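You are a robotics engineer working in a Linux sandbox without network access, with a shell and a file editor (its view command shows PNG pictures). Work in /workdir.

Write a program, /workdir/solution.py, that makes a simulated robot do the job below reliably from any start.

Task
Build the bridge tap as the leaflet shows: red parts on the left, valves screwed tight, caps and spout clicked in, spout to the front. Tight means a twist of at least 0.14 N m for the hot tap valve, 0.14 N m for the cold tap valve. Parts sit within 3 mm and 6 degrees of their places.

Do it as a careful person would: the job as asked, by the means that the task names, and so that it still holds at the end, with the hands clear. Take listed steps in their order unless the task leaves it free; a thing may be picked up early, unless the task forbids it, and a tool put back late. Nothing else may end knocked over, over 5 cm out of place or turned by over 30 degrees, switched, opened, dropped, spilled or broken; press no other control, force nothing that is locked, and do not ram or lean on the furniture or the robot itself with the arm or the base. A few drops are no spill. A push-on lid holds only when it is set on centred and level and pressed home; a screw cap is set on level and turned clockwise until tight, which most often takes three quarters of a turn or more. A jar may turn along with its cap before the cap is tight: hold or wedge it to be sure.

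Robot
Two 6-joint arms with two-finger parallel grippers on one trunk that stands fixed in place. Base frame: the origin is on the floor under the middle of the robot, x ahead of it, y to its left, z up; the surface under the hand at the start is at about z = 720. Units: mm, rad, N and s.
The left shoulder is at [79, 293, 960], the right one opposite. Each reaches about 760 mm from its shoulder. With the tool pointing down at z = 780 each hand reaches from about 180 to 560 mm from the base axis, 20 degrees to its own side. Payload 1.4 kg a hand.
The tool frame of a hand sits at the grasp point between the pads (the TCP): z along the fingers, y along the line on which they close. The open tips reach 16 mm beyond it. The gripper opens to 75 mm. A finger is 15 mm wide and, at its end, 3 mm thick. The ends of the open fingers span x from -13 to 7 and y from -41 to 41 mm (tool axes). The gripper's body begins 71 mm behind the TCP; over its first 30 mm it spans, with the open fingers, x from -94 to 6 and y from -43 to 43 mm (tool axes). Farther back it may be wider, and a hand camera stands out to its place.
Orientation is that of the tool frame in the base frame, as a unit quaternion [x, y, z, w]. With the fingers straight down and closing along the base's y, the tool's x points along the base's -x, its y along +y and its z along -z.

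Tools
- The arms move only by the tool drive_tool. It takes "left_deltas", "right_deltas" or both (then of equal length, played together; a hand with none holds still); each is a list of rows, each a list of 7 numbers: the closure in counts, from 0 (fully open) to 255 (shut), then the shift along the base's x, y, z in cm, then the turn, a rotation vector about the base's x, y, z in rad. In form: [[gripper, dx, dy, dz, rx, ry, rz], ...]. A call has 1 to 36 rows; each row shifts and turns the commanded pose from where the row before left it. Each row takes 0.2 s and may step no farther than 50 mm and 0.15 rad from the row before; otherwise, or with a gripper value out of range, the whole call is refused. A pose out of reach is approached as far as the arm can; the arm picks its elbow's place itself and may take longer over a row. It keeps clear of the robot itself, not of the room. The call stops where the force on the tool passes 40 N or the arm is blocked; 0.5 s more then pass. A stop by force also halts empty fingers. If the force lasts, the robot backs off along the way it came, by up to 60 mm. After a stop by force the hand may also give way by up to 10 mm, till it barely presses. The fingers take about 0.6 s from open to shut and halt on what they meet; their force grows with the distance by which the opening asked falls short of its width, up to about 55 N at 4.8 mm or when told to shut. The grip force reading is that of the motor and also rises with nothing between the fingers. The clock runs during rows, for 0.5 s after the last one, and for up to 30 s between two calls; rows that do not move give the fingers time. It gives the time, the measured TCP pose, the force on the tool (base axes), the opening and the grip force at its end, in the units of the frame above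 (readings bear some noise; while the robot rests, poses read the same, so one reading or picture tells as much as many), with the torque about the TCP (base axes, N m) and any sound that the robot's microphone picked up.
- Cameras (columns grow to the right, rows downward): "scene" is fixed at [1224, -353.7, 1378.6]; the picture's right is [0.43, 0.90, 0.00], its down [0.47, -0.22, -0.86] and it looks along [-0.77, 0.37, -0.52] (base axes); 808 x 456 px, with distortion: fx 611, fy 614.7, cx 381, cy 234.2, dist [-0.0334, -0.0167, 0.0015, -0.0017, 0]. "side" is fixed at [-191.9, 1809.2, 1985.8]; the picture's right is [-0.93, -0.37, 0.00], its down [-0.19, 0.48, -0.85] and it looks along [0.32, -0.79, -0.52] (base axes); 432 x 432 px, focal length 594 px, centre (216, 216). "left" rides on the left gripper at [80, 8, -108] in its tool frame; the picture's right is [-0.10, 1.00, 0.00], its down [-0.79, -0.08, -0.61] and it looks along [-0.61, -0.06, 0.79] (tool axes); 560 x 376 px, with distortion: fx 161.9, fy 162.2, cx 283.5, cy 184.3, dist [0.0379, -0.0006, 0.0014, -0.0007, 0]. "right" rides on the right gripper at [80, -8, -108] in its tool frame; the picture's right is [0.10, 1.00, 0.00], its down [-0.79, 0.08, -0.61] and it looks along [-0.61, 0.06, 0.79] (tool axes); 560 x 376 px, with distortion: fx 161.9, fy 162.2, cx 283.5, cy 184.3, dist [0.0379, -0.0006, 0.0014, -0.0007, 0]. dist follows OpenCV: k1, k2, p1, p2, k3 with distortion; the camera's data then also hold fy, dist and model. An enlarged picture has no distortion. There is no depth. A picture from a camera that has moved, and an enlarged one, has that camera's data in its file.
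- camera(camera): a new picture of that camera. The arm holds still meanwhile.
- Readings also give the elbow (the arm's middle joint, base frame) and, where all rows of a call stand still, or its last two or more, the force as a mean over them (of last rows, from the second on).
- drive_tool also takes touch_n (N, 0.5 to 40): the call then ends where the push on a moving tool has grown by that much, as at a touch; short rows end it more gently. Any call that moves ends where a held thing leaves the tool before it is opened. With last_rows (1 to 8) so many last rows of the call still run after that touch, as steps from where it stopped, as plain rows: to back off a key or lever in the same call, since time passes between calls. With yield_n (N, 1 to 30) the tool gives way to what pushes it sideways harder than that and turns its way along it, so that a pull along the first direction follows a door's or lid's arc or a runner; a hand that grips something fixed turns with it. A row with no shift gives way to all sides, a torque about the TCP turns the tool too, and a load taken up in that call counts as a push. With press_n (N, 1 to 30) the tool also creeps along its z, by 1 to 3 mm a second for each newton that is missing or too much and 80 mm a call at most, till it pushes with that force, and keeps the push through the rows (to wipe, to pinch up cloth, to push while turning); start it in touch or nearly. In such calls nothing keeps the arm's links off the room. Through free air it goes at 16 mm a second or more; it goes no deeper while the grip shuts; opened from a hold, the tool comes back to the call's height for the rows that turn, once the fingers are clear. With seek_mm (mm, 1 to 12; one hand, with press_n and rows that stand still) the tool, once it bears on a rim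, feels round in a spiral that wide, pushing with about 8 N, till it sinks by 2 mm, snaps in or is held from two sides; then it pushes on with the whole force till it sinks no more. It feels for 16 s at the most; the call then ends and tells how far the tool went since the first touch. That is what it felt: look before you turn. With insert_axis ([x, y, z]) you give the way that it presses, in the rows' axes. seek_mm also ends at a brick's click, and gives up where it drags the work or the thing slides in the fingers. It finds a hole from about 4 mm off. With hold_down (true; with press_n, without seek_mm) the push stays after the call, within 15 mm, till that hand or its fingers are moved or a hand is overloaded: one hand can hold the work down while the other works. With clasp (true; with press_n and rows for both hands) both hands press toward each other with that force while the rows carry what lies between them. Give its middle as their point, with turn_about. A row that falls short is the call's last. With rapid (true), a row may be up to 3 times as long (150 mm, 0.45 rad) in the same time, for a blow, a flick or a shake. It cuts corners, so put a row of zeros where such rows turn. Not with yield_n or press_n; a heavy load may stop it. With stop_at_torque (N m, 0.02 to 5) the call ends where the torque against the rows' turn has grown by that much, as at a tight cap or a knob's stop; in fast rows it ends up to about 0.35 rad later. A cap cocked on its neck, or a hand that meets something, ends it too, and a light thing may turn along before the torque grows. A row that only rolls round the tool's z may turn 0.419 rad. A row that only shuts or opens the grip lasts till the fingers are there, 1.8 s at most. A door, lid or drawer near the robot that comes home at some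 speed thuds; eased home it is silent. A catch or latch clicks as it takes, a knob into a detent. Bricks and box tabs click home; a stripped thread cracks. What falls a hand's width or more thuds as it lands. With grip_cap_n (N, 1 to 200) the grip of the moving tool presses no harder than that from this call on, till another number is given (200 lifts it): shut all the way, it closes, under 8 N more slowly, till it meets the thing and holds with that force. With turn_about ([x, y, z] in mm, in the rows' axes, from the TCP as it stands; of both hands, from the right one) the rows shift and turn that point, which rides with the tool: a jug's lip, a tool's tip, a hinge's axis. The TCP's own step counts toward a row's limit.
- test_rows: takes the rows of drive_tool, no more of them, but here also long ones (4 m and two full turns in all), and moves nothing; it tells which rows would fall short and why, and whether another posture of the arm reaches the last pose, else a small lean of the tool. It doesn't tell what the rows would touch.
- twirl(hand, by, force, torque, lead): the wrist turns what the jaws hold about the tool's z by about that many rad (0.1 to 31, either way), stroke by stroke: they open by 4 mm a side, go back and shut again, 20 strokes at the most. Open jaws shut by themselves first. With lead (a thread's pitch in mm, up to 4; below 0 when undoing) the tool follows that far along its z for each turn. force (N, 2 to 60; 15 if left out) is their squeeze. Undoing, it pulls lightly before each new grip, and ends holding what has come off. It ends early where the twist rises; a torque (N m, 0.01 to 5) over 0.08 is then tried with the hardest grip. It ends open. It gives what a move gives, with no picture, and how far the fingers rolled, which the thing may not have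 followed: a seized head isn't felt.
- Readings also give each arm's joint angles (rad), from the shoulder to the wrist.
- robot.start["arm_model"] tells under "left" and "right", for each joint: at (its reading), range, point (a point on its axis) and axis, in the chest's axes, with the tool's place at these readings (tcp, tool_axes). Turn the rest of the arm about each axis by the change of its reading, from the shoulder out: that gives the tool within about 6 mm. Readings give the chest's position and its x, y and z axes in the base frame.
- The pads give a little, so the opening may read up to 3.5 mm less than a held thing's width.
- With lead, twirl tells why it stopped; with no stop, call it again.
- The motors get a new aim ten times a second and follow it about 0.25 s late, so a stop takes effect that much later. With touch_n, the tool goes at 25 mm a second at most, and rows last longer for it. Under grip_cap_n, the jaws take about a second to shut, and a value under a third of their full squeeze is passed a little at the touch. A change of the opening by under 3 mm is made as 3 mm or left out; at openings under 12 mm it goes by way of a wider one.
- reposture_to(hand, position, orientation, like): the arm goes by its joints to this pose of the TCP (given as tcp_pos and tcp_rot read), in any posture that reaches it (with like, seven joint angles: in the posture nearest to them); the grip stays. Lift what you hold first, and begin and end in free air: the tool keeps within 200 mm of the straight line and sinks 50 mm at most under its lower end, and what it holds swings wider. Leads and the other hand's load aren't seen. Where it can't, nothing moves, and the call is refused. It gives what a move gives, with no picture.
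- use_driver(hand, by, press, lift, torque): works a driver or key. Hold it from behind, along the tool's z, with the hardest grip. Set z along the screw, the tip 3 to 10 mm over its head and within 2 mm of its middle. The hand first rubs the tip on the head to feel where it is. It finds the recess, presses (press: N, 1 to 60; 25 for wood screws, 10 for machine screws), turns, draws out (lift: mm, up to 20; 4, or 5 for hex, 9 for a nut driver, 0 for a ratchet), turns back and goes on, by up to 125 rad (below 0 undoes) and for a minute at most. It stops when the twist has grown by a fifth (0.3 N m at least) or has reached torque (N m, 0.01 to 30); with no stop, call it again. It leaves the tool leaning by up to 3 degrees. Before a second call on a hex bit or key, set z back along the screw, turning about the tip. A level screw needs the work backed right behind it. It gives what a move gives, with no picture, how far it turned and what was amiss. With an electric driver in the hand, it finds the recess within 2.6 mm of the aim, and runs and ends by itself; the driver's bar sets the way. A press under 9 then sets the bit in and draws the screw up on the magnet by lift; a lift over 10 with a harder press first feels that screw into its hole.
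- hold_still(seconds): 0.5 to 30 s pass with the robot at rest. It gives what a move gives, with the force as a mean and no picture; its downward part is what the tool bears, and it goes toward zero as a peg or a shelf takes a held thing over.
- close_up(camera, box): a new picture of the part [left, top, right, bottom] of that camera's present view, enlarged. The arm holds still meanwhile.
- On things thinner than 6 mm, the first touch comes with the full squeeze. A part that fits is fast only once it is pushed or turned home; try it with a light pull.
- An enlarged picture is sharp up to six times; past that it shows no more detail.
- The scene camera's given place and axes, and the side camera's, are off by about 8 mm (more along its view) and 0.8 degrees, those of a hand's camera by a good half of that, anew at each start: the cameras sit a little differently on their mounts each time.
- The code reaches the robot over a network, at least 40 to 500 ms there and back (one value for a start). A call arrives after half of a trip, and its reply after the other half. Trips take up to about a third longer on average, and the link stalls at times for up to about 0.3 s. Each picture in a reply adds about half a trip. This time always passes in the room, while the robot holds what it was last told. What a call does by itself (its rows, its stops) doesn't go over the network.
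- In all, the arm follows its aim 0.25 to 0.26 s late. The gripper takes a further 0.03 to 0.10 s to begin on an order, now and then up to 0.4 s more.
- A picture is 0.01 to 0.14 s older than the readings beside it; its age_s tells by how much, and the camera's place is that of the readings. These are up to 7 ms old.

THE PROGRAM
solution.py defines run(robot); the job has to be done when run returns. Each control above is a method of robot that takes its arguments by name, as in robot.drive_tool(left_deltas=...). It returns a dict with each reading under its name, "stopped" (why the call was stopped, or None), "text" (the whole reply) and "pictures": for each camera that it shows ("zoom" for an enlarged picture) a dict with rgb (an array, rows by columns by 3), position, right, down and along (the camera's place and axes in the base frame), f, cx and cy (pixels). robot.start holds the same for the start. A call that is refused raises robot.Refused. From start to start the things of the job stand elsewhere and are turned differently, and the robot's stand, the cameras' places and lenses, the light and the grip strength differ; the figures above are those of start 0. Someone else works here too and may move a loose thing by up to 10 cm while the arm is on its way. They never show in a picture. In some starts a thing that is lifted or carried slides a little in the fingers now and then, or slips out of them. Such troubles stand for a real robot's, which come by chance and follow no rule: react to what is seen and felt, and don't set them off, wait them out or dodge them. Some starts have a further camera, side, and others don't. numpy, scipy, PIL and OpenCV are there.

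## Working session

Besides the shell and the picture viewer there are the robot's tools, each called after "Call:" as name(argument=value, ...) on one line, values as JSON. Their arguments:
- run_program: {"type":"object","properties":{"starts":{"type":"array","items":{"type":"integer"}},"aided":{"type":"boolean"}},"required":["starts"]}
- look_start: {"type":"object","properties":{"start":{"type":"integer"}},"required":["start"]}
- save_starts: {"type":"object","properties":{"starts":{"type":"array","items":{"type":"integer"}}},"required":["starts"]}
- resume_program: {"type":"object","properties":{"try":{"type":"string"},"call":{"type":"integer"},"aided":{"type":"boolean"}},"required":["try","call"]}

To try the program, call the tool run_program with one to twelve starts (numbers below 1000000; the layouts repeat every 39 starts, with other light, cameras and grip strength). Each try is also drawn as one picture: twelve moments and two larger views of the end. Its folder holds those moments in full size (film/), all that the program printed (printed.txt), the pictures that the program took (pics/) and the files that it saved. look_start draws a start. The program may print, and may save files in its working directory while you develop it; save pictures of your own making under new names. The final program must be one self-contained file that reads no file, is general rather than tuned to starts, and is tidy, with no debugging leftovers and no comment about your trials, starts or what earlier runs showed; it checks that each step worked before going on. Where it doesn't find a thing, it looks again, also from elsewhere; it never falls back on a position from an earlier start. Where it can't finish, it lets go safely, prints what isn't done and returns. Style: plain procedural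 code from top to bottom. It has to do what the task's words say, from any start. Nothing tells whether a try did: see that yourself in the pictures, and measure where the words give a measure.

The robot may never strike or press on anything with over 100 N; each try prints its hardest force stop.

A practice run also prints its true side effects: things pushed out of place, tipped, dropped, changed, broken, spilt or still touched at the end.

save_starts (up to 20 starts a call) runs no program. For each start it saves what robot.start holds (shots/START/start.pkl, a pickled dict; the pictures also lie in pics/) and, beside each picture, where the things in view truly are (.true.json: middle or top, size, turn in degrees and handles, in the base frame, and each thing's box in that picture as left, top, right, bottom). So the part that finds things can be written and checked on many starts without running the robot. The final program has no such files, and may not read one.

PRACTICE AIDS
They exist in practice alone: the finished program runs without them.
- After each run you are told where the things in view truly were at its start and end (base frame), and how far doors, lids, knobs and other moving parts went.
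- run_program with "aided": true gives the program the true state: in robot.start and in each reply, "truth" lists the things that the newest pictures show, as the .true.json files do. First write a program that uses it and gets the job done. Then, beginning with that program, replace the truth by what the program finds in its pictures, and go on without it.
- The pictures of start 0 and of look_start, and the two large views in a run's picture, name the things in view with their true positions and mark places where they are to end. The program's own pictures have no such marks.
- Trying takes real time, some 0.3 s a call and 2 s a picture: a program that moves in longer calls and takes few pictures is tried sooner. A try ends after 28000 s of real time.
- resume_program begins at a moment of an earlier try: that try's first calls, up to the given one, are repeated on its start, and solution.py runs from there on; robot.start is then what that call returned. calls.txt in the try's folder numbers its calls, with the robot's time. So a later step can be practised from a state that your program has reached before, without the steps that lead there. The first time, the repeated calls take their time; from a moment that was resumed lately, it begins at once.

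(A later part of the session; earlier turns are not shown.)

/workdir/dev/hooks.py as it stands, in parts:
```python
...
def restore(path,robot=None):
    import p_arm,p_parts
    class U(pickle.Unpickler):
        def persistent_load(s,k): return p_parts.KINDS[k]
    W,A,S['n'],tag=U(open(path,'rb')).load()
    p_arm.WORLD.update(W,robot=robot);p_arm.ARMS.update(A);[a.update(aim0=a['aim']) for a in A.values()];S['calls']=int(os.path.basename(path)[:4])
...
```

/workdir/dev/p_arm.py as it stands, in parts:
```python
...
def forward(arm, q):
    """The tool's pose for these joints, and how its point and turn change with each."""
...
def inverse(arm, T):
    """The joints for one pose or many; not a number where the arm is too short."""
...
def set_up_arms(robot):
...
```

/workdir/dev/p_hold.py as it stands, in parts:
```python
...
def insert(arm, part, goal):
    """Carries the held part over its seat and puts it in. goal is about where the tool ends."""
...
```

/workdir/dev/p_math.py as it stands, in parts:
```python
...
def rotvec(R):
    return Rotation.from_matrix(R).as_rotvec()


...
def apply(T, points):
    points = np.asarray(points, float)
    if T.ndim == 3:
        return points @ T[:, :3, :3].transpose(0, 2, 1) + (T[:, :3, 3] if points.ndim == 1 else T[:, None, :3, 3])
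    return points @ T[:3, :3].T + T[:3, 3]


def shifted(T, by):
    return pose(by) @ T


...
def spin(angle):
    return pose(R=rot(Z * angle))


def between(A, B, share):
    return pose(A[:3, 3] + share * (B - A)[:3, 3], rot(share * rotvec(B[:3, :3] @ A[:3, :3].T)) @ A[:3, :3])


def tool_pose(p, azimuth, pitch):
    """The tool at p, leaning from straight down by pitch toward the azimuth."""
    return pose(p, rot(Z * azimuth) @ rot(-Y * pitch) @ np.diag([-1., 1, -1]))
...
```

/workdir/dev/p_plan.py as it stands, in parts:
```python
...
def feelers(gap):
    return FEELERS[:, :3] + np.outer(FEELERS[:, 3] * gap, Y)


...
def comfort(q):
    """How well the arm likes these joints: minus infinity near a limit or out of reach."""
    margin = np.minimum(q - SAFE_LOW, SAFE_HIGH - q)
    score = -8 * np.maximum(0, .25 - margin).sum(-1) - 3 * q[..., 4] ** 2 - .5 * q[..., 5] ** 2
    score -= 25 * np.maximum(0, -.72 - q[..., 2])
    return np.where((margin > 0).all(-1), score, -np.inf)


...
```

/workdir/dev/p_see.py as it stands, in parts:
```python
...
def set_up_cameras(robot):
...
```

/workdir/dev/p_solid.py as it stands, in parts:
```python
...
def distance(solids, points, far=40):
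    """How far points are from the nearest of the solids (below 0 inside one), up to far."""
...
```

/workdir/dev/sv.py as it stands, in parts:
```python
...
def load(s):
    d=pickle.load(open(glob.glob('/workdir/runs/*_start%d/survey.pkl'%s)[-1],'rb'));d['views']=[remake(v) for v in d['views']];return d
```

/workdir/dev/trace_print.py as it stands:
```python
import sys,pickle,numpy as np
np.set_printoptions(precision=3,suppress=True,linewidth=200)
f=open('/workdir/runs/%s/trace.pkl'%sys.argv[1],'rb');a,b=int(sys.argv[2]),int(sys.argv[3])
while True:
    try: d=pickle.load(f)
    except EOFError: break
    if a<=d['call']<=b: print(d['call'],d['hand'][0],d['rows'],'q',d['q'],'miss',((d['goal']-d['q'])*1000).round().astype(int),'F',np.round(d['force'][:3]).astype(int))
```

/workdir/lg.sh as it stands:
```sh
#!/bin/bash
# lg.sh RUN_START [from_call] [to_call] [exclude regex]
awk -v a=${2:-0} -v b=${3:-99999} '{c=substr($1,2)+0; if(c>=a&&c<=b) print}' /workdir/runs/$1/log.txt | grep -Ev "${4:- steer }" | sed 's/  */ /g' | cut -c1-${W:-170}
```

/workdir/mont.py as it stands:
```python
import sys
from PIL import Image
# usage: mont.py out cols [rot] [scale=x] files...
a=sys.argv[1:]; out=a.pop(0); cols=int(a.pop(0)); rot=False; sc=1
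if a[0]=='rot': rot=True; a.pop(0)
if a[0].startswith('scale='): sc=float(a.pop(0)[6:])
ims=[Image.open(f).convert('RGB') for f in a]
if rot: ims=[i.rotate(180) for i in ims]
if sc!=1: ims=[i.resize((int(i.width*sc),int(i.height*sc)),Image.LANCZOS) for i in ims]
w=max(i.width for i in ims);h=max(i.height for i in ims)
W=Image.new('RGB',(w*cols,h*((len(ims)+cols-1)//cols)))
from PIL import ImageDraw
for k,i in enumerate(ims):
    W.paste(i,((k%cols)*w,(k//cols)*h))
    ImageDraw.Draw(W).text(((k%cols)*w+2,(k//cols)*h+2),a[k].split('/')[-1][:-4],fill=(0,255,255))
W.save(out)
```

View /workdir/start0/pics/000_scene.png

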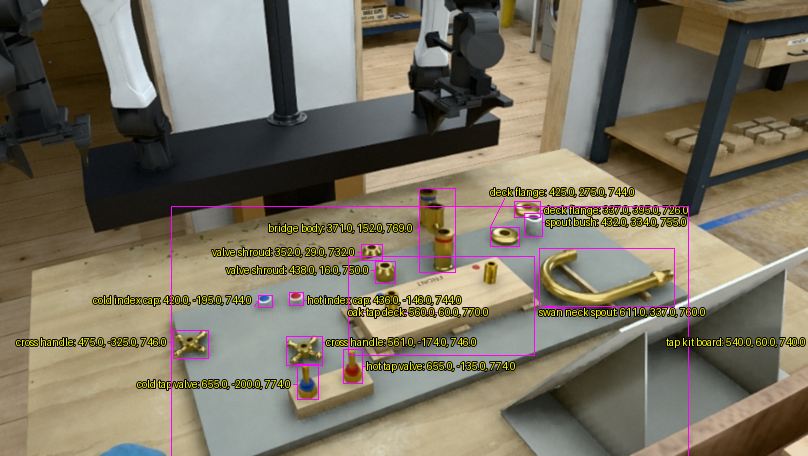

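```bash
cd /workdir; cat > solution.py <<'E'
import sys; sys.path.insert(0,'/workdir/dev')
import hooks, pickle, re
from p_main import *
def run(robot):
    set_up_arms(robot); set_up_cameras(robot)
    rng=np.random.default_rng(1); out=[]
    for n in range(700):
        hand=('left','right')[n%2]; arm=ARMS[hand]; side=1-2*(n%2)
        for _ in range(2000):
            y=side*rng.uniform(-150,420); z=rng.uniform(725,1000) if n%3==0 else rng.uniform(725,850)
            T=tool_pose([200,y,z],rng.uniform(-np.pi,np.pi),rng.uniform(0,1.5)**1.3)@spin(rng.uniform(-2,2))
            xs=np.arange(380,140,-10)
            Ps=np.array([shifted(T,(x-200)*X) for x in xs]); q=inverse(arm,Ps)
            ok=np.isfinite(comfort(q))
            if ok[:14].all(): break
        k=np.argmin(np.r_[ok,False]); Ps=Ps[:k]; q=q[:k]
        mid=inverse(arm,shifted(Ps[0],(930-z)*Z))
        if not np.isfinite(mid).all(): mid=q[0]
        way=[forward(arm,arm['q']+(mid-arm['q'])*t)[0] for t in np.arange(1,10)/9]+[between(forward(arm,mid)[0],Ps[0],.5)]
        allp=[arm['aim']]+way+list(Ps)
        rows=[[0]+np.r_[(B-A)[:3,3]/10,rotvec(B[:3,:3]@A[:3,:3].T)].tolist() for A,B in zip(allp,allp[1:])]
        try: r=robot.test_rows(**{hand+'_deltas':rows})
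        except robot.Refused as e: continue
        out.append((hand,allp,r['text']))
    pickle.dump(out,open('probe.pkl','wb'))
    for o in out[:8]: print(o[2][:300])
E
```

```text
(no output)
```

Call:
run_program(starts=[36], aided=true)

```text
start 36: the program ran to its end; ended at 68 s after 700 calls; force stops 0; side effects: none; picture: runs/033_start36/film.png
truly, at the start (base frame, mm): deck flange middle [327.0, 292.0, 726.0], turned 46.0 degrees; deck flange middle [421.0, 355.0, 744.0], turned -177.0 degrees; bridge body middle [295.0, 84.0, 738.0], turned -87.0 degrees; valve shroud middle [575.0, -185.0, 750.0], turned -90.0 degrees; cross handle middle [342.0, -231.0, 728.0], turned -85.0 degrees; valve shroud middle [515.0, -214.0, 750.0], turned -128.0 degrees; cross handle middle [458.0, -336.0, 746.0], turned 176.0 degrees; spout bush middle [405.0, 281.0, 755.0], turned 23.0 degrees; hot tap valve middle [655.0, -185.0, 774.0], turned -90.0 degrees; hot index cap middle [420.0, -185.0, 744.0], turned -90.0 degrees; cold tap valve middle [655.0, -250.0, 774.0], turned -90.0 degrees; cold index cap middle [420.0, -245.0, 744.0], turned -90.0 degrees; swan neck spout middle [611.0, 287.0, 760.0], turned 111.0 degrees; oak tap deck middle [560.0, 10.0, 770.0], turned -90.0 degrees; tap kit board middle [540.0, 10.0, 740.0], turned -90.0 degrees
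truly, at the end (base frame, mm): deck flange middle [327.0, 292.0, 726.0], turned 46.0 degrees; deck flange middle [421.0, 355.0, 744.0], turned -177.0 degrees; bridge body middle [295.0, 84.0, 738.0], turned -87.0 degrees; valve shroud middle [575.0, -185.0, 750.0], turned -90.0 degrees; cross handle middle [342.0, -231.0, 728.0], turned -85.0 degrees; valve shroud middle [515.0, -214.0, 750.0], turned -128.0 degrees; cross handle middle [458.0, -336.0, 746.0], turned 176.0 degrees; spout bush middle [405.0, 281.0, 755.0], turned 23.0 degrees; hot tap valve middle [655.0, -185.0, 774.0], turned -90.0 degrees; hot index cap middle [420.0, -185.0, 744.0], turned -90.0 degrees; cold tap valve middle [655.0, -250.0, 774.0], turned -90.0 degrees; cold index cap middle [420.0, -245.0, 744.0], turned -90.0 degrees; swan neck spout middle [611.0, 287.0, 760.0], turned 111.0 degrees; oak tap deck middle [560.0, 10.0, 770.0], turned -90.0 degrees; tap kit board middle [540.0, 10.0, 740.0], turned -90.0 degrees
left hand would fall short: row 20, 21, 22, 23, 24, 25, 26, 27, 28, 29, 30, 31, 32 (row 20: the arm would meet the robot's body; short by 5.0 mm and 0.0 rad; no clear posture reaches the last pose from here; it does with the tool turned by [0.262, 0.279, -0.349] rad about the base axes)
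right hand would fall short: row 22, 23, 24, 25, 26, 27, 28, 29, 30, 31, 32, 33, 34 (row 22: the arm would meet the robot's body; short by 10.0 mm and 0.0 rad; no clear posture reaches the last pose from here)
left hand would fall short: row 28, 29, 30, 31, 32, 33, 34 (row 28: the arm would meet the robot's body; short by 7.0 mm and 0.0 rad; no clear posture reaches the last pose from here)
right hand would fall short: row 32, 33, 34 (row 32: the arm would meet the robot's body; short by 10.0 mm and 0.0 rad; no clear posture reaches the last pose from here)
left hand would fall short: row 25, 26, 27, 28, 29, 30, 31, 32, 33, 34 (row 25: the arm would meet the robot's body; short by 8.0 mm and 0.0 rad; no clear posture reaches the last pose from here)
right hand would fall short: row 25, 26, 27, 28, 29, 30, 31, 32, 33, 34 (row 25: the arm would meet the robot's body; short by 13.0 mm and 0.0 rad; no clear posture reaches the last pose from here)
left hand would fall short: row 20, 21, 22, 23, 24, 25, 26, 27, 28, 29, 30, 31, 32, 33, 34 (row 20: the arm would meet the robot's body; short by 10.0 mm and 0.0 rad; no clear posture reaches the last pose from here)
right hand would fall short: row 4, 5, 6, 7, 8, 9, 10, 11, 12, 13, 14, 15, 16, 17, 18, 19, 20, 21, 22, 23, 24 (row 4: the arm would meet the other arm; short by 11.0 mm and 0.052 rad; no clear posture reaches the last pose from here)
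```

```bash
cd /workdir; cat > /tmp/pb.py <<'E'
import sys;sys.path.insert(0,'/workdir/dev')
import pickle,re,collections
from p_main import *
np.set_printoptions(precision=1,suppress=True,linewidth=200)
out=pickle.load(open('runs/033_start36/probe.pkl','rb'))
class R: start=pickle.load(open('shots/36/start.pkl','rb'))
set_up_arms(R);set_up_cameras(R)
B=[];F=[];why=collections.Counter()
for hand,P,t in out:
    m=re.search(r"\(row (\d+): ([^;]*); short by ([\d.]+) mm",t)
    if not m: F+=[(hand,P[-1])];why['none']+=1;continue
    k=int(m[1]);why[m[2],k>11]+=1
    if k>11 and 'body' in m[2]: B.append((hand,shifted(P[k],X*min(float(m[3]),10))))
print(why)
pickle.dump((B,F),open('/tmp/pb.pkl','wb'))
pts=feelers(75)
res=[]
for hand,T in B:
    p=apply(T,pts); d=distance(FRAME,p,150)-np.where(FEELERS[:,4]>10,FEELERS[:,4]-6,0)
    k=d.argmin(); res.append((d[k],*T[:3,3],*p[k],*pts[k]))
res=np.array(res);print(np.percentile(res[:,0],[0,5,25,50,75,95,99,100]))
print(res[np.argsort(-res[:,0])[:15]])
print(res[::25])
E
python3 /tmp/pb.py
```

```text
Counter({("the arm would meet the robot's body", True): 464, ('the arm would meet the other arm', False): 112, 'none': 68, ('joint 4 at its end (1 is at the shoulder)', False): 49, ('the arm would meet the other arm', True): 5, ("the arm would meet the robot's body", False): 2})
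[-30.3 -17.    7.9  22.9  31.9  34.7  37.7  57.1]
[[  57.1  374.   182.5  773.   219.1   61.1  807.7  -44.     0.  -195. ]
 [  54.3  366.    28.9  740.   216.3  -30.7  858.3  -44.     0.  -195. ]
 [  50.7  378.   -42.4  733.7  212.7  -22.9  844.4  -44.     0.  -195. ]
 [  46.3  359.   -53.1  743.3  208.3 -100.7  865.6  -44.     0.  -195. ]
 [  37.7  228.   332.5  725.9  167.7  273.7  799.5  -74.8  -62.5  -55. ]
 [  37.7  235.   222.   728.7  167.7  171.8  832.3  -94.   -62.5  -71. ]
 [  37.2  237.   254.8  726.3  167.2  185.7  816.5  -94.   -62.5  -71. ]
 [  35.8  240.   318.   772.1  165.8  258.6  865.6  -94.   -62.5  -71. ]
 [  35.5  325.   -60.2  837.3  165.5  -49.8  857.2   85.8   20.  -134.8]
 [  35.5  209.   308.2  797.7  165.5  304.8  796.     6.2   40.3   15.6]
 [  35.4  219.   186.6  745.4  165.4  203.8  807.     6.2  -62.5  -55. ]
 [  35.4  208.   -87.4  797.   165.4  -78.1  798.2   -6.   -40.3   15.6]
 [  35.4  227.   249.6  792.7  165.4  322.5  851.1  -74.8   62.5  -55. ]
 [  35.3  180.   120.8  835.9  165.3   79.8  837.9    6.2  -40.3   15.6]
 [  35.1  295.   412.2  743.7  165.1  363.   825.2   85.8   20.  -134.8]]
[[  23.6  295.   279.5  873.   153.6  353.7  855.   104.8  -20.  -120.2]
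 [  -3.6  206.   358.3  777.4  121.3  396.4  878.1   90.2  -20.  -101.2]
 [  30.   190.  -125.1  818.9  160.  -175.4  878.4    6.2  -62.5  -55. ]
 [  15.9  236.  -168.6  771.6  145.9 -293.5  817.2  104.8   20.  -120.2]
 [  22.6  220.    68.   782.4  152.6  151.3  902.1  104.8  -20.  -120.2]
 [  35.1  208.  -136.4  753.   165.1 -185.3  805.3    6.2   62.5  -55. ]
 [  31.2  278.  -280.   767.2  161.2 -176.4  805.2  104.8  -20.  -120.2]
 [  32.2  310.   388.5  762.2  162.2  413.9  819.8  104.8   20.  -120.2]
 [  22.2  285.  -309.2  757.   152.2 -336.2  843.4  104.8   20.  -120.2]
 [  34.6  229.   121.2  741.9  164.6   30.2  815.1  -94.   -62.5  -71. ]
 [  33.7  234.   322.6  742.9  163.7  394.4  830.6  -94.    62.5  -71. ]
 [  23.4  224.  -386.3  782.7  150.9 -429.4  872.7   30.     0.  -120. ]
 [   7.8  194.  -308.1  927.2  122.8 -299.1  989.1    6.2   62.5  -71. ]
 [  30.9  310.   327.6  763.5  160.9  350.8  818.7  104.8   20.  -120.2]
 [  26.9  230.   188.5  810.1  156.9  264.2  897.7   90.2  -20.  -101.2]
 [  31.2  280.    -6.3  782.   161.2   -7.   842.6  -94.   -62.5  -71. ]
 [  33.2  355.    22.1  728.1  195.2  -29.8  836.4  -44.     0.  -195. ]
 [  30.3  247.   413.   787.6  192.3  407.9  944.2  -44.     0.  -160. ]
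 [  -3.8  249.  -267.7  918.7  106.7 -248.8  988.4  104.8    7.  -120.2]]
```

```bash
cd /workdir; cat > /tmp/pb2.py <<'E'
import sys;sys.path.insert(0,'/workdir/dev')
import pickle
from p_main import *
np.set_printoptions(precision=1,suppress=True,linewidth=200)
class R: start=pickle.load(open('shots/36/start.pkl','rb'))
set_up_arms(R);set_up_cameras(R)
B,F=pickle.load(open('/tmp/pb.pkl','rb'))
FR=[box(-60, 165, -450, 450, 790, 905, False)] + [box(10, 115, y - 55, y + 55, 885, 1010, False) for y in (-300, 300)]
pts=feelers(75);res=[]
def j4(q):
    r=20+264*np.sin(q[1])+245*np.cos(q[1]+q[2])+60*np.sin(q[1]+q[2]);z=960+264*np.cos(q[1])-245*np.sin(q[1]+q[2])+60*np.cos(q[1]+q[2])
    return 60+r*np.cos(q[0]),r*np.sin(q[0]),z
for hand,T in B:
    p=apply(T,pts); d=distance(FR,p,150)-FEELERS[:,4]
    k=d.argmin(); res.append((d[k],*T[:3,3],*p[k],*pts[k],*j4(inverse(ARMS[hand],T)),hand=='left'))
res=np.array(res);print(np.percentile(res[:,0],[0,5,25,50,75,95,99,100]))
print(res[np.argsort(-res[:,0])[:25]])
print(np.sort([(distance(FR,apply(T,pts),150)-FEELERS[:,4]).min() for h,T in F]))
E
python3 /tmp/pb2.py
```

```text
[-55.2 -38.4 -20.8 -11.6  -7.7  -2.6   5.1  16.1]
[[  16.1  374.   182.5  773.   219.1   61.1  807.7  -44.     0.  -195.   212.1 -187.3  854.5    1. ]
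 [  13.3  366.    28.9  740.   216.3  -30.7  858.3  -44.     0.  -195.   205.1  224.6  881.4    0. ]
 [  12.2  154.   362.2  934.9  118.8  381.8  918.2    6.2   40.3   15.6  174.2   96.2 1176.     1. ]
 [   9.7  378.   -42.4  733.7  212.7  -22.9  844.4  -44.     0.  -195.   208.2 -277.1  873.1    1. ]
 [   5.3  359.   -53.1  743.3  208.3 -100.7  865.6  -44.     0.  -195.   193.5  156.6  893.5    0. ]
 [   5.   170.   345.2  932.7  126.   365.2  997.1    6.2   37.5  -71.   163.7   77.7 1174.     1. ]
 [   4.9  284.   305.4  943.5  123.9  315.   953.2  104.8   20.  -120.2  173.    82.  1124.6    1. ]
 [   2.8  245.   313.   854.7  121.8  316.2  957.8  104.8   20.  -120.2  253.    30.5 1098.     1. ]
 [   1.9  249.  -257.1  974.1  120.9 -287.4 1011.9   90.2  -20.  -101.2  209.9 -102.4 1133.     0. ]
 [   0.5  228.   317.2  823.4  119.5  334.2  940.8  104.8   20.  -120.2  266.1   20.8 1064.7    1. ]
 [   0.3  226.  -329.   835.2  119.3 -330.3  955.3  104.8  -20.  -120.2  269.3  -46.4 1074.9    0. ]
 [   0.2  194.  -308.1  927.2  155.8 -304.8  906.2    6.2   40.3   15.6  172.7   33.  1166.5    0. ]
 [  -0.   226.  -337.7  841.5  119.  -326.6  960.8  104.8  -20.  -120.2  267.3  -36.7 1082.2    0. ]
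 [  -0.2  187.   345.8  930.1  120.8  313.   989.5    6.2  -62.5  -71.   150.7   37.8 1172.9    1. ]
 [  -0.3  206.   275.2  922.5  165.6  269.5  907.2    6.2  -43.1    0.   128.1  -33.1 1153.4    1. ]
 [  -0.6  208.   -87.4  797.   165.4  -78.1  798.2   -6.   -40.3   15.6  267.7 -263.5  979.9    1. ]
 [  -1.4  197.   311.9  922.9  159.2  323.6  904.6    6.2   40.3   15.6  175.8  -26.4 1163.4    1. ]
 [  -1.4  186.  -289.2  835.4  164.6 -327.2  837.5    6.2  -40.3   15.6  295.4   51.6 1050.4    0. ]
 [  -1.5  180.   291.9  928.   119.5  290.4  985.5    6.2  -62.5  -55.   194.6  -53.6 1167.7    1. ]
 [  -1.8  200.  -134.4  829.9  164.2 -111.4  839.7    6.2   40.3   15.6  296.2  122.8 1043.3    0. ]
 [  -1.9  235.   298.4  935.3  117.1  275.2 1001.2   90.2  -20.  -101.2  221.6 -168.6 1087.8    1. ]
 [  -1.9  205.   -55.   839.4  164.1  -55.8  854.7    6.2  -40.3   15.6  284.2 -229.2  998.4    1. ]
 [  -2.2  206.    -0.4  790.5  163.8  -11.2  792.6    6.2  -40.3   15.6  279.7 -294.8 1019.6    1. ]
 [  -2.5  180.    57.5  839.2  163.5   71.3  801.2    6.2   40.3   15.6  245.1 -107.4  994.6    1. ]
 [  -2.8  180.   120.8  835.9  167.2   86.2  895.7    6.2  -57.5  -40.   228.4 -116.  1060.6    1. ]]
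[-45.1 -39.3 -37.6 -33.7 -32.1 -30.3 -29.8 -28.9 -28.7 -28.4 -19.4 -17.3 -16.2 -14.9 -12.7 -11.9 -10.9 -10.3 -10.   -9.1  -9.1  -8.7  -2.6  -1.8  -1.8   1.7   2.1   2.1   2.5   4.6   5.    6.    7.3
   7.5   8.5   8.7   8.7   9.5   9.9  10.8  13.1  13.3  13.5  14.4  14.4  20.2  20.4  20.8  21.7  22.1  22.2  22.5  23.   26.7  27.   27.8  28.2  29.1  29.2  31.2  31.7  35.1  35.7  38.8  38.9  44.7
  49.2  50.3]
```

```bash
cd /workdir; grep -n "MARK spout" runs/031_start10/log.txt | head -3; W=200 ./lg.sh 031_start10 0 9999 " steer |paint" | grep -A45 -m1 "MARK spout" | grep -v -E "spot|scan|overlook"
```

```text
621:[704 1648] MARK spout cpu 118
638:[726 1703] MARK spout cpu 120
648:[742 1744] MARK spout cpu 122
[704 1648] MARK spout cpu 118
[704 1648] PLAN spout -24.49 left [262.82 394.01 735.09] 263 (np.int64(0), np.int64(882)) -1.82 -inf
[704 1648] travel right [ 270. -470. 989.09] rows 23 spare 5.00
[705 1657] travel left [605.5 185.9 812.19] rows 20 spare 2.00
[707 1663] #228 spout 0.70 [-5.59 -1.02 6.99]
[710 1667] #229 spout 0.71 [-0.15 0.65 0.19]
[716 1679] gripped spout 21.60 19.40
[717 1682] travel left [309.62 186.05 793.41] rows 40 spare 1.93
[720 1692] #230 hold 0.64 [-59.5 200.4 34.1]
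[722 1697] put down, over by -5.62
[726 1703] #231 spout 0.71 [ 7.25 -3.39 -1.27]
[726 1703] MARK spout cpu 120
[726 1703] PLAN spout -14.21 left None 263 (np.int64(0), np.int64(66)) -4.52 -9.69
[726 1703] travel left [296.51 329.78 793.2 ] rows 15 spare 5.00
[728 1711] #232 spout 0.67 [-2.49 -1.48 -0.61]
[734 1723] #233 spout 0.65 [-0.42 0.97 -0.6 ]
[740 1740] gripped spout 36.70 19.40
[742 1744] MARK spout cpu 122
[742 1744] PLAN spout -21.68 left None 263 (np.int64(0), np.int64(66)) -11.99 -9.69
[742 1744] travel left [294.67 330.64 790. ] rows 9 spare 5.00
[744 1749] #234 spout 0.66 [ 0.15 -0.91 0.87]
[750 1761] #235 spout 0.66 [-0. 0.74 -0.58]
[756 1777] gripped spout 36.70 19.40
[758 1782] MARK spout cpu 123
[758 1782] PLAN spout -25.00 left [373.75 239.66 753.09] 263 (np.int64(0), np.int64(522)) -1.03 -inf
[758 1782] travel left [313.66 297.13 789.73] rows 12 spare 5.00
[760 1787] #236 spout 0.77 [ 2.05 -2.35 0.04]
[766 1799] #237 spout 0.84 [-0.44 1.01 -0.33]
[772 1816] gripped spout 36.70 19.40
[774 1820] MARK spout cpu 125
[774 1820] PLAN spout -27.55 left [543.97 400.13 753.09] 263 (np.int64(0), np.int64(810)) -1.71 -inf
[774 1820] travel left [305.23 190.71 790.82] rows 16 spare 5.00
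[776 1827] #238 spout 0.74 [1.08 1.55 0.77]
[782 1838] #239 spout 0.70 [ 0.4 -0.61 0. ]
[788 1853] gripped spout 36.70 19.40
[790 1858] MARK spout cpu 127
[790 1858] PLAN spout -28.65 left None 263 (np.int64(0), np.int64(91)) -20.82 -7.83
[790 1858] travel left [283.03 322.31 791.02] rows 14 spare 5.00
[792 1864] #240 spout 0.64 [-2.22 -1.07 -0.74]
[798 1876] #241 spout 0.64 [ 0.14 1.08 -0.29]
[804 1892] gripped spout 28.40 19.40
[806 1896] MARK spout cpu 128
[806 1896] PLAN spout -32.10 left [384.17 371.65 753.09] 263 (np.int64(0), np.int64(594)) -6.58 -inf
[806 1896] travel left [312.15 298.76 788.95] rows 10 spare 5.00
[808 1901] #242 spout 0.78 [ 1.01 -1.51 0.49]
[814 1914] #243 spout 0.80 [-0.09 -0.51 0.67]
```

```bash
cd /workdir; W=150 ./lg.sh 031_start13 250 1100 " steer |paint|spot|scan|overlook|seat 0|seated|travel|line up" | head -120
```

```text
[256 482] MARK lined hot valve cpu 78
[258 484] press 3 3 1
[260 490] press 3 5 2
[289 528] MARK lined hot valve cpu 80
[291 530] press 3 3 1
[296 540] press 9.00 3 1.20
[302 550] MARK screw hot valve cpu 81
[302 550] strokes left [ 60. 50. -80.]
[370 736] REPLY ['stopped in row 7 (left hand): the torque grew by the amount asked; the commanded pose is now the measured one'] [[-0.3, -0.6, 0.3], 
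[371 737] tighten gap 22.40 stopped True gone 0.79
[374 742] MARK cold valve cpu 84
[374 742] PLAN cold valve -0.70 right None 0 (np.int64(1), np.int64(22)) -0.29 -0.41
[377 752] #143 cold valve 0.51 [ 2.12 0.02 -0.41]
[380 756] #144 cold valve 0.55 [-0.22 0.94 1.08]
[386 767] gripped cold valve 24.90 8.20
[388 770] MARK cold valve cpu 84
[388 770] PLAN cold valve -2.01 right None 0 (np.int64(1), np.int64(24)) -0.87 -1.14
[390 774] #145 cold valve 0.48 [0.88 0.1 0.14]
[396 782] #146 cold valve 0.44 [-1.17 -2.06 0.53]
[402 792] gripped cold valve 24.90 8.20
[404 796] MARK cold valve cpu 85
[404 796] PLAN cold valve -2.91 right None 0 (np.int64(1), np.int64(24)) -1.77 -1.14
[406 800] #147 cold valve 0.46 [-0.25 4.18 -1.75]
[412 808] #148 cold valve 0.41 [ 0.15 -2.62 0.35]
[419 819] gripped cold valve 8.10 8.20
[498 915] MARK lined cold valve cpu 90
[501 922] #167 hold 0.43 [28.7 0.3 28.3]
[506 931] put down, over by 14.36
[509 937] #168 hold 0.44 [28.6 0.4 28.2]
[514 946] put down, over by 11.83
[517 952] #169 hold 0.40 [28.6 0.4 28.3]
[522 961] put down, over by 11.57
[525 967] #170 hold 0.46 [28.6 0.2 28.2]
[530 976] put down, over by 13.79
[533 982] #171 hold 0.44 [28.6 0.4 28.3]
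[538 991] put down, over by 12.15
[542 995] #172 cold valve 0.51 [ 0.09 -0.67 -8.94]
[542 995] MARK cold valve cpu 93
[542 995] PLAN cold valve -2.78 left None 0 (np.int64(0), np.int64(23)) -1.39 -1.39
[545 1007] #173 cold valve 0.44 [-0.04 -2.25 -1.18]
[547 1009] #174 cold valve 0.44 [-0.25 0.62 0.08]
[554 1020] gripped cold valve 8.10 8.20
[576 1049] MARK lined cold valve cpu 95
[584 1057] MARK screw cold valve cpu 96
[584 1057] strokes right [ 65. 85. -30.]
[679 1287] tighten gap 22.40 stopped False gone 27.52
[693 1317] tighten gap 22.40 stopped False gone 26.67
[706 1336] tighten gap 8.10 stopped False gone 0.00
[719 1355] tighten gap 8.10 stopped False gone 0.00
[731 1372] tighten gap 8.10 stopped False gone 0.00
[744 1390] tighten gap 8.10 stopped False gone 0.00
[757 1408] tighten gap 14.60 stopped False gone 0.00
[770 1426] tighten gap 8.10 stopped False gone 0.00
[780 1440] tighten gap 8.10 stopped False gone 0.00
[790 1454] tighten gap 8.10 stopped False gone 0.00
[792 1459] strokes right [ 65. 85. -30.]
[809 1490] tighten gap 14.60 stopped False gone 0.00
[822 1508] tighten gap 14.60 stopped False gone 0.00
[832 1523] tighten gap 14.60 stopped False gone 0.00
[842 1536] tighten gap 14.60 stopped False gone 0.00
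[852 1550] tighten gap 14.60 stopped False gone 0.00
[863 1566] tighten gap 8.10 stopped False gone 0.00
[876 1584] tighten gap 8.10 stopped False gone 0.00
[889 1602] tighten gap 14.60 stopped False gone 0.00
[902 1620] tighten gap 14.60 stopped False gone 0.00
[913 1636] tighten gap 8.10 stopped False gone 0.00
```

```bash
cd /workdir; python3 dev/trace_print.py 031_start10 735 740; W=150 ./lg.sh 031_start13 374 440 "paint|spot|scan|overlook" | head -70;  python3 dev/trace_print.py 031_start13 378 387
```

```text
735 l 16 q [-0.19   0.692  0.49  -0.864  0.263 -0.819] miss [ -10   16   78 -106   45   -5] F [-2  1  0]
736 l 4 q [-0.186  0.693  0.452 -0.826  0.256 -0.817] miss [ -6  17  81 -98  34  -1] F [-1  0  0]
737 l 4 q [-0.187  0.697  0.422 -0.792  0.25  -0.81 ] miss [ -3  11  79 -94  30  -6] F [-1 -2 -1]
738 l 4 q [-0.187  0.707  0.392 -0.759  0.239 -0.81 ] miss [ -2   1  81 -93  32   0] F [-1 -1  0]
739 l 4 q [-0.185  0.712  0.361 -0.726  0.23  -0.808] miss [ -3   2  84 -93  31  -2] F [-2  0  0]
740 l 4 q [-0.183  0.718  0.33  -0.694  0.221 -0.808] miss [ -3  -2  86 -91  30   1] F [-1 -1  0]
[374 742] MARK cold valve cpu 84
[374 742] PLAN cold valve -0.70 right None 0 (np.int64(1), np.int64(22)) -0.29 -0.41
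[374 742] travel left [270. 470. 980.92] rows 20 spare 5.00
[375 747] travel right [ 690.86 -208.14 840.24] rows 20 spare 5.00
[377 752] #143 cold valve 0.51 [ 2.12 0.02 -0.41]
[379 756] steer 1 [ 0.34 0.15 -0.76 0.05 0.28 0.09]
[380 756] #144 cold valve 0.55 [-0.22 0.94 1.08]
[386 767] steer 5 [ 4.19 0.1 1.44 -0.05 0.03 0.03]
[386 767] gripped cold valve 24.90 8.20
[388 770] MARK cold valve cpu 84
[388 770] PLAN cold valve -2.01 right None 0 (np.int64(1), np.int64(24)) -0.87 -1.14
[388 770] travel right [ 690.86 -203.96 838.91] rows 8 spare 5.00
[390 774] #145 cold valve 0.48 [0.88 0.1 0.14]
[395 782] steer 4 [ 1.36 -0.67 -0.2 -0.23 0.55 -0.38]
[396 782] #146 cold valve 0.44 [-1.17 -2.06 0.53]
[402 792] steer 5 [ 1.39 0.05 -5.79 -0.1 0.52 -0.18]
[402 792] gripped cold valve 24.90 8.20
[404 796] MARK cold valve cpu 85
[404 796] PLAN cold valve -2.91 right None 0 (np.int64(1), np.int64(24)) -1.77 -1.14
[404 796] travel right [ 692.5 -212.62 839.67] rows 12 spare 5.00
[406 800] #147 cold valve 0.46 [-0.25 4.18 -1.75]
[411 808] steer 4 [-0.03 0.25 -1.55 0.01 0.41 0.16]
[412 808] #148 cold valve 0.41 [ 0.15 -2.62 0.35]
[418 818] steer 5 [ 1.15 -0.63 -0.99 -0.07 0.46 0.52]
[419 819] gripped cold valve 8.10 8.20
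[420 822] travel right [598.91 -39.39 918.42] rows 16 spare 2.00
[422 827] #149 seat 0.40 [ 2.5 0. -0.4] held 0.41 [28.1 0.3 29.7] at [-3. 4.1 42.7]
[422 827] line up 0 off [-6.78 2.64] 22.74 tilt [ 0.5 -0.96 -0. ]
[424 830] steer 2 [ 0.68 -0.19 -0.21 0.43 -0.58 0.09]
[428 837] steer 3 [ 3.55 0.03 -2.27 -0.18 0.2 -0.02]
[429 837] #150 seat 0.44 [-1. 1.1 0.6] held 0.42 [28. 0.2 30.1] at [ 1.2 -0.2 33.7]
[429 837] line up 1 off [-0.89 -1.2 ] 13.67 tilt [ 0.35 0.42 -0. ]
[429 837] steer 0 [-0.16 0.38 0. 0.2 0.24 -0. ]
[433 843] steer 3 [ 0.44 2.01 -1.79 -0.03 0.25 0.03]
[434 843] #151 seat 0.43 [-0.2 -0.4 -0. ] held 0.40 [28.1 0.3 30. ] at [ 1.7 -0.1 32.7]
[434 843] line up 2 off [-0.39 -1.01] 12.71 tilt [ 0.37 -0.05 -0. ]
[437 847] steer 3 [ 0.29 1.33 -1.38 0.34 -0.21 0.05]
[438 847] #152 seat 0.43 [-0.7 1.2 0.2] held 0.42 [28. 0.4 30. ] at [ 2.4 -1. 31. ]
[438 847] line up 3 off [ 0.54 -1.93] 11.03 tilt [ 0.45 -0.22 -0. ]
378 r 4 q [ 0.124  1.071 -0.583 -1.304  0.121  0.033] miss [  0  17 -30   0  -2   0] F [-6  0 -1]
379 r 2 q [ 0.125  1.071 -0.587 -1.321  0.114  0.031] miss [ 0  0  4 -5  2  0] F [ 8  2 -1]
381 r 6 q [ 0.127  1.085 -0.524 -1.395  0.121  0.031] miss [ -1  25 -34   1  -1   0] F [ 5  1 -1]
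382 r 2 q [ 0.126  1.086 -0.513 -1.433  0.119  0.031] miss [  1  14 -11   1  -5  -3] F [ 6  2 -1]
383 r 2 q [ 0.127  1.085 -0.511 -1.423  0.119  0.031] miss [ -2  19 -25   5   0  -1] F [-4 -1 -1]
384 r 2 q [ 0.127  1.085 -0.517 -1.416  0.119  0.03 ] miss [ -1  20 -22  -1   0   0] F [-1  0 -1]
385 r 2 q [ 0.127  1.086 -0.496 -1.442  0.115  0.028] miss [  0  11 -21   2  -2  -1] F [ 8  0 -2]
386 r 2 q [ 0.126  1.086 -0.496 -1.433  0.119  0.028] miss [ -1  16 -35   9  -1   1] F [ 4  0 -2]
```

```bash
cd /workdir; W=150 ./lg.sh 031_start13 584 720 "paint|spot|scan|overlook" | head -70;  python3 dev/trace_print.py 031_start13 694 706; python3 - <<'E'
import sys;sys.path.insert(0,'/workdir/dev')
import hooks
from p_main import *
hooks.restore('/workdir/runs/031_start13/m/0584.pkl')
print(WORLD['deck'])
for a in ARMS.values(): print(a['errors'].round(3)*np.r_[[1000]*12,1,1,1,1000,1000,1000,1,1,1]); print(a['lens']-a['mount'], a['slack']*1000)
E
```

```text
[584 1057] #184 seated 0.73 0.46 off [ 1.2 -0.7 1.6] h 5.6 yaw -2.1
[584 1057] MARK screw cold valve cpu 96
[584 1057] strokes right [ 65. 85. -30.]
[584 1057] travel left [270. 470. 980.92] rows 21 spare 5.00
[585 1064] travel right [603.74 -42.04 920.72] rows 22 spare 2.00
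[587 1071] #185 seated 0.47 0.33 off [ 1.4 -0.7 0.2] h 5.4 yaw -1.7
[589 1074] #186 seated 0.52 0.47 off [-0.3 -0.6 -0.4] h 5.0 yaw -2.8
[589 1074] steer 0 [ 0.75 0.51 0.13 0.38 -0.47 0.01]
[594 1088] #187 seated 0.53 0.45 off [-1.2 0.4 -1.3] h 4.3 yaw 3.9
[598 1094] steer 4 [-0.58 0.42 -2.19 -0.06 0.11 -0.4 ]
[603 1109] #188 seated 0.55 0.41 off [-0.3 -0.7 -1.1] h 4.1 yaw 8.7
[604 1110] steer 1 [-0.59 -0.39 -0.89 0.26 0.01 -0.04]
[609 1124] #189 seated 0.51 0.36 off [-0.7 -0.6 -0.8] h 3.4 yaw 15.0
[613 1130] steer 4 [-1.28 -0.32 -7.09 0.33 0.48 -0.39]
[618 1144] #190 seated 0.51 0.36 off [-0.2 -0.4 -0.9] h 3.3 yaw 14.7
[619 1146] steer 1 [ 0.4 0.01 -0.8 0.02 -0.24 -0.09]
[624 1160] #191 seated 0.49 0.35 off [-0. -1.1 -0.8] h 3.0 yaw 22.0
[626 1163] steer 2 [-0.1 -0.36 -0.82 0.28 -0.15 -0.1 ]
[631 1177] #192 seated 0.52 0.38 off [-0.4 -1.1 -1.1] h 2.3 yaw 27.4
[635 1183] steer 4 [ 1.72 0.34 -0.63 0.2 -0.37 -0.24]
[640 1198] #193 seated 0.48 0.41 off [-0.6 -0. -1.1] h 1.8 yaw 31.7
[644 1204] steer 4 [ 1.2 0.77 -0.85 0.32 -0.49 -0.07]
[649 1218] #194 seated 0.48 0.45 off [ 0.2 -0.4 -1.1] h 1.2 yaw 37.9
[652 1223] steer 3 [ 0.19 0.24 -0.96 0.37 -0.27 -0.12]
[657 1237] #195 seated 0.46 0.42 off [-1.5 -0.3 -1.2] h 0.6 yaw 44.4
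[660 1242] steer 3 [ 0.76 0.23 0.26 0.22 -0.58 -0.4 ]
[665 1256] #196 seated 0.49 0.49 off [-0.6 -0.7 -0.7] h -0.1 yaw 50.7
[667 1257] #197 seated 0.47 0.46 off [-0.8 0.5 -1. ] h 0.0 yaw 50.8
[671 1267] steer 3 [ 1.05 0.16 -2.89 -0.58 0.64 -0.29]
[677 1277] steer 5 [ 0.6 -0.42 -5.96 -0.7 0.77 -0.38]
[679 1287] tighten gap 22.40 stopped False gone 27.52
[681 1288] #198 seated 0.53 0.58 off [ 0.1 -0.4 1.4] h 0.1 yaw 25.2
[685 1298] steer 3 [ 0.65 -0.11 -2.48 -0.45 0.29 0.09]
[691 1307] steer 5 [ 0.85 0.31 -3.95 -0.23 0.41 0.13]
[693 1317] tighten gap 22.40 stopped False gone 26.67
[695 1318] #199 seated 0.53 0.55 off [1.1 0. 1.3] h 0.1 yaw 0.9
[699 1325] steer 3 [ 1.45 0.47 -2.16 -0.19 0.2 -0. ]
[705 1335] steer 5 [-0.79 -0.78 -8.67 -0.46 1.14 0.16]
[706 1336] tighten gap 8.10 stopped False gone 0.00
[708 1337] #200 seated 0.50 0.57 off [0.8 0.4 1.5] h -0.0 yaw 0.9
[712 1344] steer 3 [-0.07 -0.12 -1.73 -0.29 0.53 0.03]
[718 1354] steer 5 [-0.6 -0.71 -8.47 -0.36 0.87 0.09]
[719 1355] tighten gap 8.10 stopped False gone 0.00
696 r 3 q [ 0.427  0.685  0.162 -2.016  0.129 -0.021] miss [  0  23 -21  -6  -2   7] F [ 3  2 -1]
697 r 3 q [ 0.427  0.686  0.167 -2.051  0.128 -0.021] miss [ 0 21 -5 -7 -1  4] F [ 3  2 -1]
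698 r 2 q [ 0.427  0.685  0.167 -2.03   0.124 -0.021] miss [  0  22 -20  -3   2   5] F [ 0  1 -1]
699 r 2 q [ 0.427  0.685  0.161 -2.026  0.128 -0.017] miss [  0  23 -17  -1  -3   1] F [-1  0 -2]
700 r 5 q [ 0.428  0.699  0.154 -2.029  0.126 -0.017] miss [ -1  25  -8 -14   1   3] F [ 1  1 -2]
701 r 2 q [ 0.429  0.699  0.154 -2.047  0.126 -0.017] miss [ -1  24   0 -10  -3   2] F [ 0 -1  0]
702 r 2 q [ 0.428  0.699  0.154 -2.047  0.126 -0.017] miss [  1  24   0 -10  -6   1] F [3 1 0]
703 r 2 q [ 0.429  0.699  0.155 -2.047  0.126 -0.017] miss [  0  24   0 -10  -4   1] F [ 2  1 -2]
704 r 2 q [ 0.43   0.699  0.161 -2.049  0.124 -0.017] miss [-1 24 -7 -9 -3  1] F [ 3  1 -1]
705 r 2 q [ 0.431  0.699  0.163 -2.072  0.117 -0.017] miss [-1 24 -1  1 -1  0] F [ 2  1 -1]
[[  1.     0.01   0.   604.94]
 [ -0.01   1.     0.    56.09]
 [  0.     0.     1.   760.92]
 [  0.     0.     0.     1.  ]]
[-21.     6.    14.    -6.    42.    10.    -5.     0.    -2.     1.    -5.    -4.     0.11  -2.4   -4.29   1.     5.     1.    -0.16  -3.    -0.17]
[[ 0.01 -0.    0.    5.02]
 [ 0.    0.01  0.01 -0.96]
 [-0.    0.    0.   -0.83]
 [ 0.    0.    0.    0.  ]] [[ 3.02 -0.99  5.58 -2.17  1.45  4.8 ]
 [ 0.26 -4.56  7.01 -0.54 -4.66 -1.9 ]]
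[ -1.    12.     5.    22.   -29.    57.    -2.     5.     0.    -1.     2.    -4.     0.2    0.79  -0.11  -2.     5.    -3.     0.16   3.     0.17]
[[ 0.    0.   -0.   -1.03]
 [-0.    0.    0.    1.09]
 [-0.   -0.   -0.   -1.41]
 [ 0.    0.    0.    0.  ]] [[  1.34  12.     0.65 -12.   -12.     4.37]
 [  2.45   1.61 -12.   -10.64  -9.99   9.81]]
```

```bash
cd /workdir; python3 dev/trace_print.py 031_start13 0 378 | grep " r " | awk '{ if ($3>7) print}' | cut -c1-130 | head -40
```

```text
21 r 21 q [ 0.663  0.43  -0.172 -0.943 -0.136 -0.513] miss [-2 -1  1 -5  1  3] F [-1  0  0]
23 r 9 q [ 0.67   0.779 -0.588 -0.572  0.1    0.454] miss [-1  0  0  2 -2  6] F [2 1 1]
25 r 11 q [ 0.132  0.819 -0.537 -0.914  0.391  0.056] miss [  3  -5 -22   3  -2   2] F [-1  0 -2]
27 r 13 q [ 0.212  0.135  0.183 -1.029  0.237 -0.155] miss [ 2 -5 10 -3  1  1] F [0 0 0]
29 r 10 q [ 0.388 -0.121  0.732 -1.336 -0.145 -0.628] miss [ 1 -1  9 -3 -5  1] F [2 0 0]
31 r 11 q [ 0.561  0.053  0.564 -1.312  0.253  0.571] miss [ 3 -3  3 -4  0  1] F [ 0  0 -2]
33 r 19 q [ 0.893  0.888 -0.716 -0.659 -0.521 -1.248] miss [ 0  1  4 -2 -7 -2] F [0 0 0]
35 r 17 q [ 0.93  -0.028  0.328 -0.615 -0.174 -0.688] miss [ 3  0  2  4 -2 -6] F [1 2 2]
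45 r 13 q [ 0.411  0.607 -0.502 -0.486  0.004 -0.138] miss [ 1  2  3 -1 -3  1] F [-2 -1 -1]
50 r 12 q [-0.23   0.208  0.078 -0.325  0.03  -0.014] miss [ 1 -7 10  0 -3  0] F [0 0 0]
55 r 10 q [-0.151  0.594 -0.472 -0.494  0.067  0.04 ] miss [ 4  0 -4 -1 -5  0] F [0 0 0]
58 r 13 q [-0.682 -0.073  0.291 -0.506  0.032 -0.03 ] miss [-6  0  0  3  5  5] F [1 0 1]
118 r 25 q [ 0.77   0.166  1.072 -1.91   0.07  -0.059] miss [ 19   1  11 -22  -5  19] F [0 0 3]
126 r 11 q [ 0.77   0.167  1.073 -1.913  0.072 -0.059] miss [  29  265   38 -321  -16   12] F [1 0 3]
133 r 8 q [ 0.759 -0.107  0.986 -1.555  0.093 -0.047] miss [  5  42   6 -47 -17  -9] F [ 1 -1  1]
134 r 25 q [-0.702 -0.065  0.274 -0.48   0.044  0.   ] miss [ 14  -9  17 -23  -7 -25] F [ 0  0 -1]
205 r 18 q [ 0.241  0.949 -0.267 -1.759  0.044 -0.056] miss [ -3  15 -15 -11  -7   0] F [-1  0  0]
216 r 8 q [ 0.238  0.924 -0.262 -1.782  0.065 -0.047] miss [ -1  14   8 -16   0   0] F [4 0 0]
231 r 8 q [ 0.114  1.001 -0.331 -1.802  0.62   0.239] miss [  1  13  15 -25   2  -3] F [ 6  1 -1]
232 r 19 q [ 0.668  0.985 -0.552 -1.637  0.145 -0.016] miss [ -8   3 -12  -3  -5   2] F [-2 -2 -2]
301 r 8 q [ 0.68   0.92  -0.5   -1.713  0.058 -0.052] miss [  0   8  20 -20  -2   0] F [ 2  1 -1]
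303 r 23 q [-0.702 -0.076  0.26  -0.474  0.039 -0.007] miss [ 14   2  31 -30  -2 -18] F [ 0  0 -1]
376 r 20 q [ 0.129  1.031 -0.635 -1.223  0.122  0.033] miss [ -4  18 -12  -2  -2  -1] F [-1  0 -1]
```

```bash
cd /workdir; W=170 ./lg.sh 031_start13 110 136 "paint|spot|scan|overlook"; python3 dev/trace_print.py 031_start13 116 134
```

```text
[110 238] #79 hold 0.73 [-0.5 0.1 21.3]
[111 241] steer 0 [ 0.04 0.31 -0.84 0.12 -0.04 -0.02]
[112 242] put down, over by 2.04
[116 247] #80 cold flange 0.75 [-0.42 -1.15 1.35]
[116 247] MARK cold flange cpu 68
[116 247] PLAN cold flange -0.43 right None 0 (np.int64(1), np.int64(11)) -0.16 -0.26
[116 247] travel left [270. 470. 980.92] rows 30 spare 5.00
[117 254] travel right [273.51 -76.86 784.79] rows 25 spare 2.00
[119 260] #81 cold flange 0.60 [-0.76 0.9 -1.13]
[124 264] steer 4 [-1.59 1.61 -6.85 -0.11 -1.01 0.66]
[125 264] #82 cold flange 0.58 [-0.21 -0.28 0.63]
[131 269] steer 5 [ -2.73 2.86 -35.98 -0.09 -0.88 0.64]
[131 269] gripped cold flange 71.10 54
[133 272] MARK cold flange cpu 68
[133 272] PLAN cold flange -0.47 left None 0 (np.int64(0), np.int64(12)) -0.19 -0.28
[133 272] travel right [ 270. -470. 980.92] rows 25 spare 1.58
[134 279] travel left [272.46 -66.08 783.55] rows 31 spare 5.00
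[136 286] #83 cold flange 0.73 [ 2.08 -2.08 1.53]
117 l 30 q [ 0.713 -0.077  0.292 -0.481 -0.053 -0.038] miss [ 1  7 -2 -1 -1  2] F [ 0 -1  0]
118 r 25 q [ 0.77   0.166  1.072 -1.91   0.07  -0.059] miss [ 19   1  11 -22  -5  19] F [0 0 3]
120 r 4 q [ 0.77   0.167  1.072 -1.912  0.07  -0.059] miss [  30  141   39 -199  -18   14] F [1 0 4]
121 r 4 q [ 0.769  0.167  1.072 -1.912  0.071 -0.059] miss [ 13  52   9 -60  -7   7] F [1 0 3]
122 r 3 q [ 0.769  0.167  1.073 -1.913  0.071 -0.059] miss [ 12  53   9 -59  -6   7] F [ 1 -1  3]
123 r 4 q [ 0.769  0.167  1.073 -1.913  0.072 -0.059] miss [ 12  53   9 -60  -6   7] F [2 0 2]
124 r 4 q [ 0.769  0.167  1.073 -1.913  0.072 -0.059] miss [ 12  53   9 -60  -6   7] F [1 0 3]
126 r 11 q [ 0.77   0.167  1.073 -1.913  0.072 -0.059] miss [  29  265   38 -321  -16   12] F [1 0 3]
127 r 4 q [ 0.77   0.168  1.073 -1.913  0.072 -0.059] miss [  7  59   6 -60  -3   4] F [ 1 -1  2]
128 r 4 q [ 0.77   0.167  1.073 -1.913  0.072 -0.059] miss [  7  60   6 -60  -3   4] F [-1  0  2]
129 r 4 q [ 0.77   0.167  1.073 -1.913  0.072 -0.059] miss [  6  59   6 -60  -3   4] F [1 0 3]
130 r 4 q [ 0.77   0.168  1.074 -1.914  0.072 -0.059] miss [  6  59   6 -58  -3   4] F [0 0 3]
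131 r 4 q [ 0.77   0.168  1.074 -1.914  0.072 -0.059] miss [  7  60   6 -60  -3   4] F [ 1 -1  4]
133 r 8 q [ 0.759 -0.107  0.986 -1.555  0.093 -0.047] miss [  5  42   6 -47 -17  -9] F [ 1 -1  1]
134 r 25 q [-0.702 -0.065  0.274 -0.48   0.044  0.   ] miss [ 14  -9  17 -23  -7 -25] F [ 0  0 -1]
```

```bash
cd /workdir; W=170 ./lg.sh 031_start18 0 9999 "paint|spot|scan|overlook|steer" | grep -A14 -m1 "MARK cold handle"; cd runs/031_start18/v; python3 /workdir/mont.py /tmp/m.png 2 280.jpg 281.jpg
```

```text
[813 1643] MARK cold handle cpu 132
[813 1643] PLAN cold handle -6.68 right None 0 (np.int64(1), np.int64(14)) -2.37 -4.31
[813 1643] travel left [270. 470. 987.33] rows 22 spare 1.80
[814 1650] travel right [ 525.33 -370.56 809.28] rows 18 spare 5.00
[816 1654] #280 cold handle 0.44 [-2.1 -1.79 -5.37]
[819 1658] #281 cold handle 0.34 [ 0.98 0.12 -0.92]
[819 1658] MARK cold handle cpu 132
[819 1658] travel right [ 343.38 -344.17 967.33] rows 18 spare 5.00
[822 1664] SURVEY cold handle82:532,-374,746,T0 hot cap57:544,-221,742,T0 cold cap80:545,-282,742,T0 bush106:504,195,755,T0 spout86:723,256,753,T89
[822 1664] PLAN cold handle -6.67 right None 0 (np.int64(1), np.int64(14)) -2.36 -4.31
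[822 1664] travel right [ 525.71 -370.98 809.12] rows 17 spare 5.00
[824 1670] #284 cold handle 0.44 [-2.49 -1.29 -5.38]
[826 1672] #285 cold handle 0.33 [ 0.96 1.04 -0.7 ]
[826 1672] MARK cold handle cpu 134
[826 1672] travel right [ 343.38 -344.17 967.33] rows 18 spare 5.00
```

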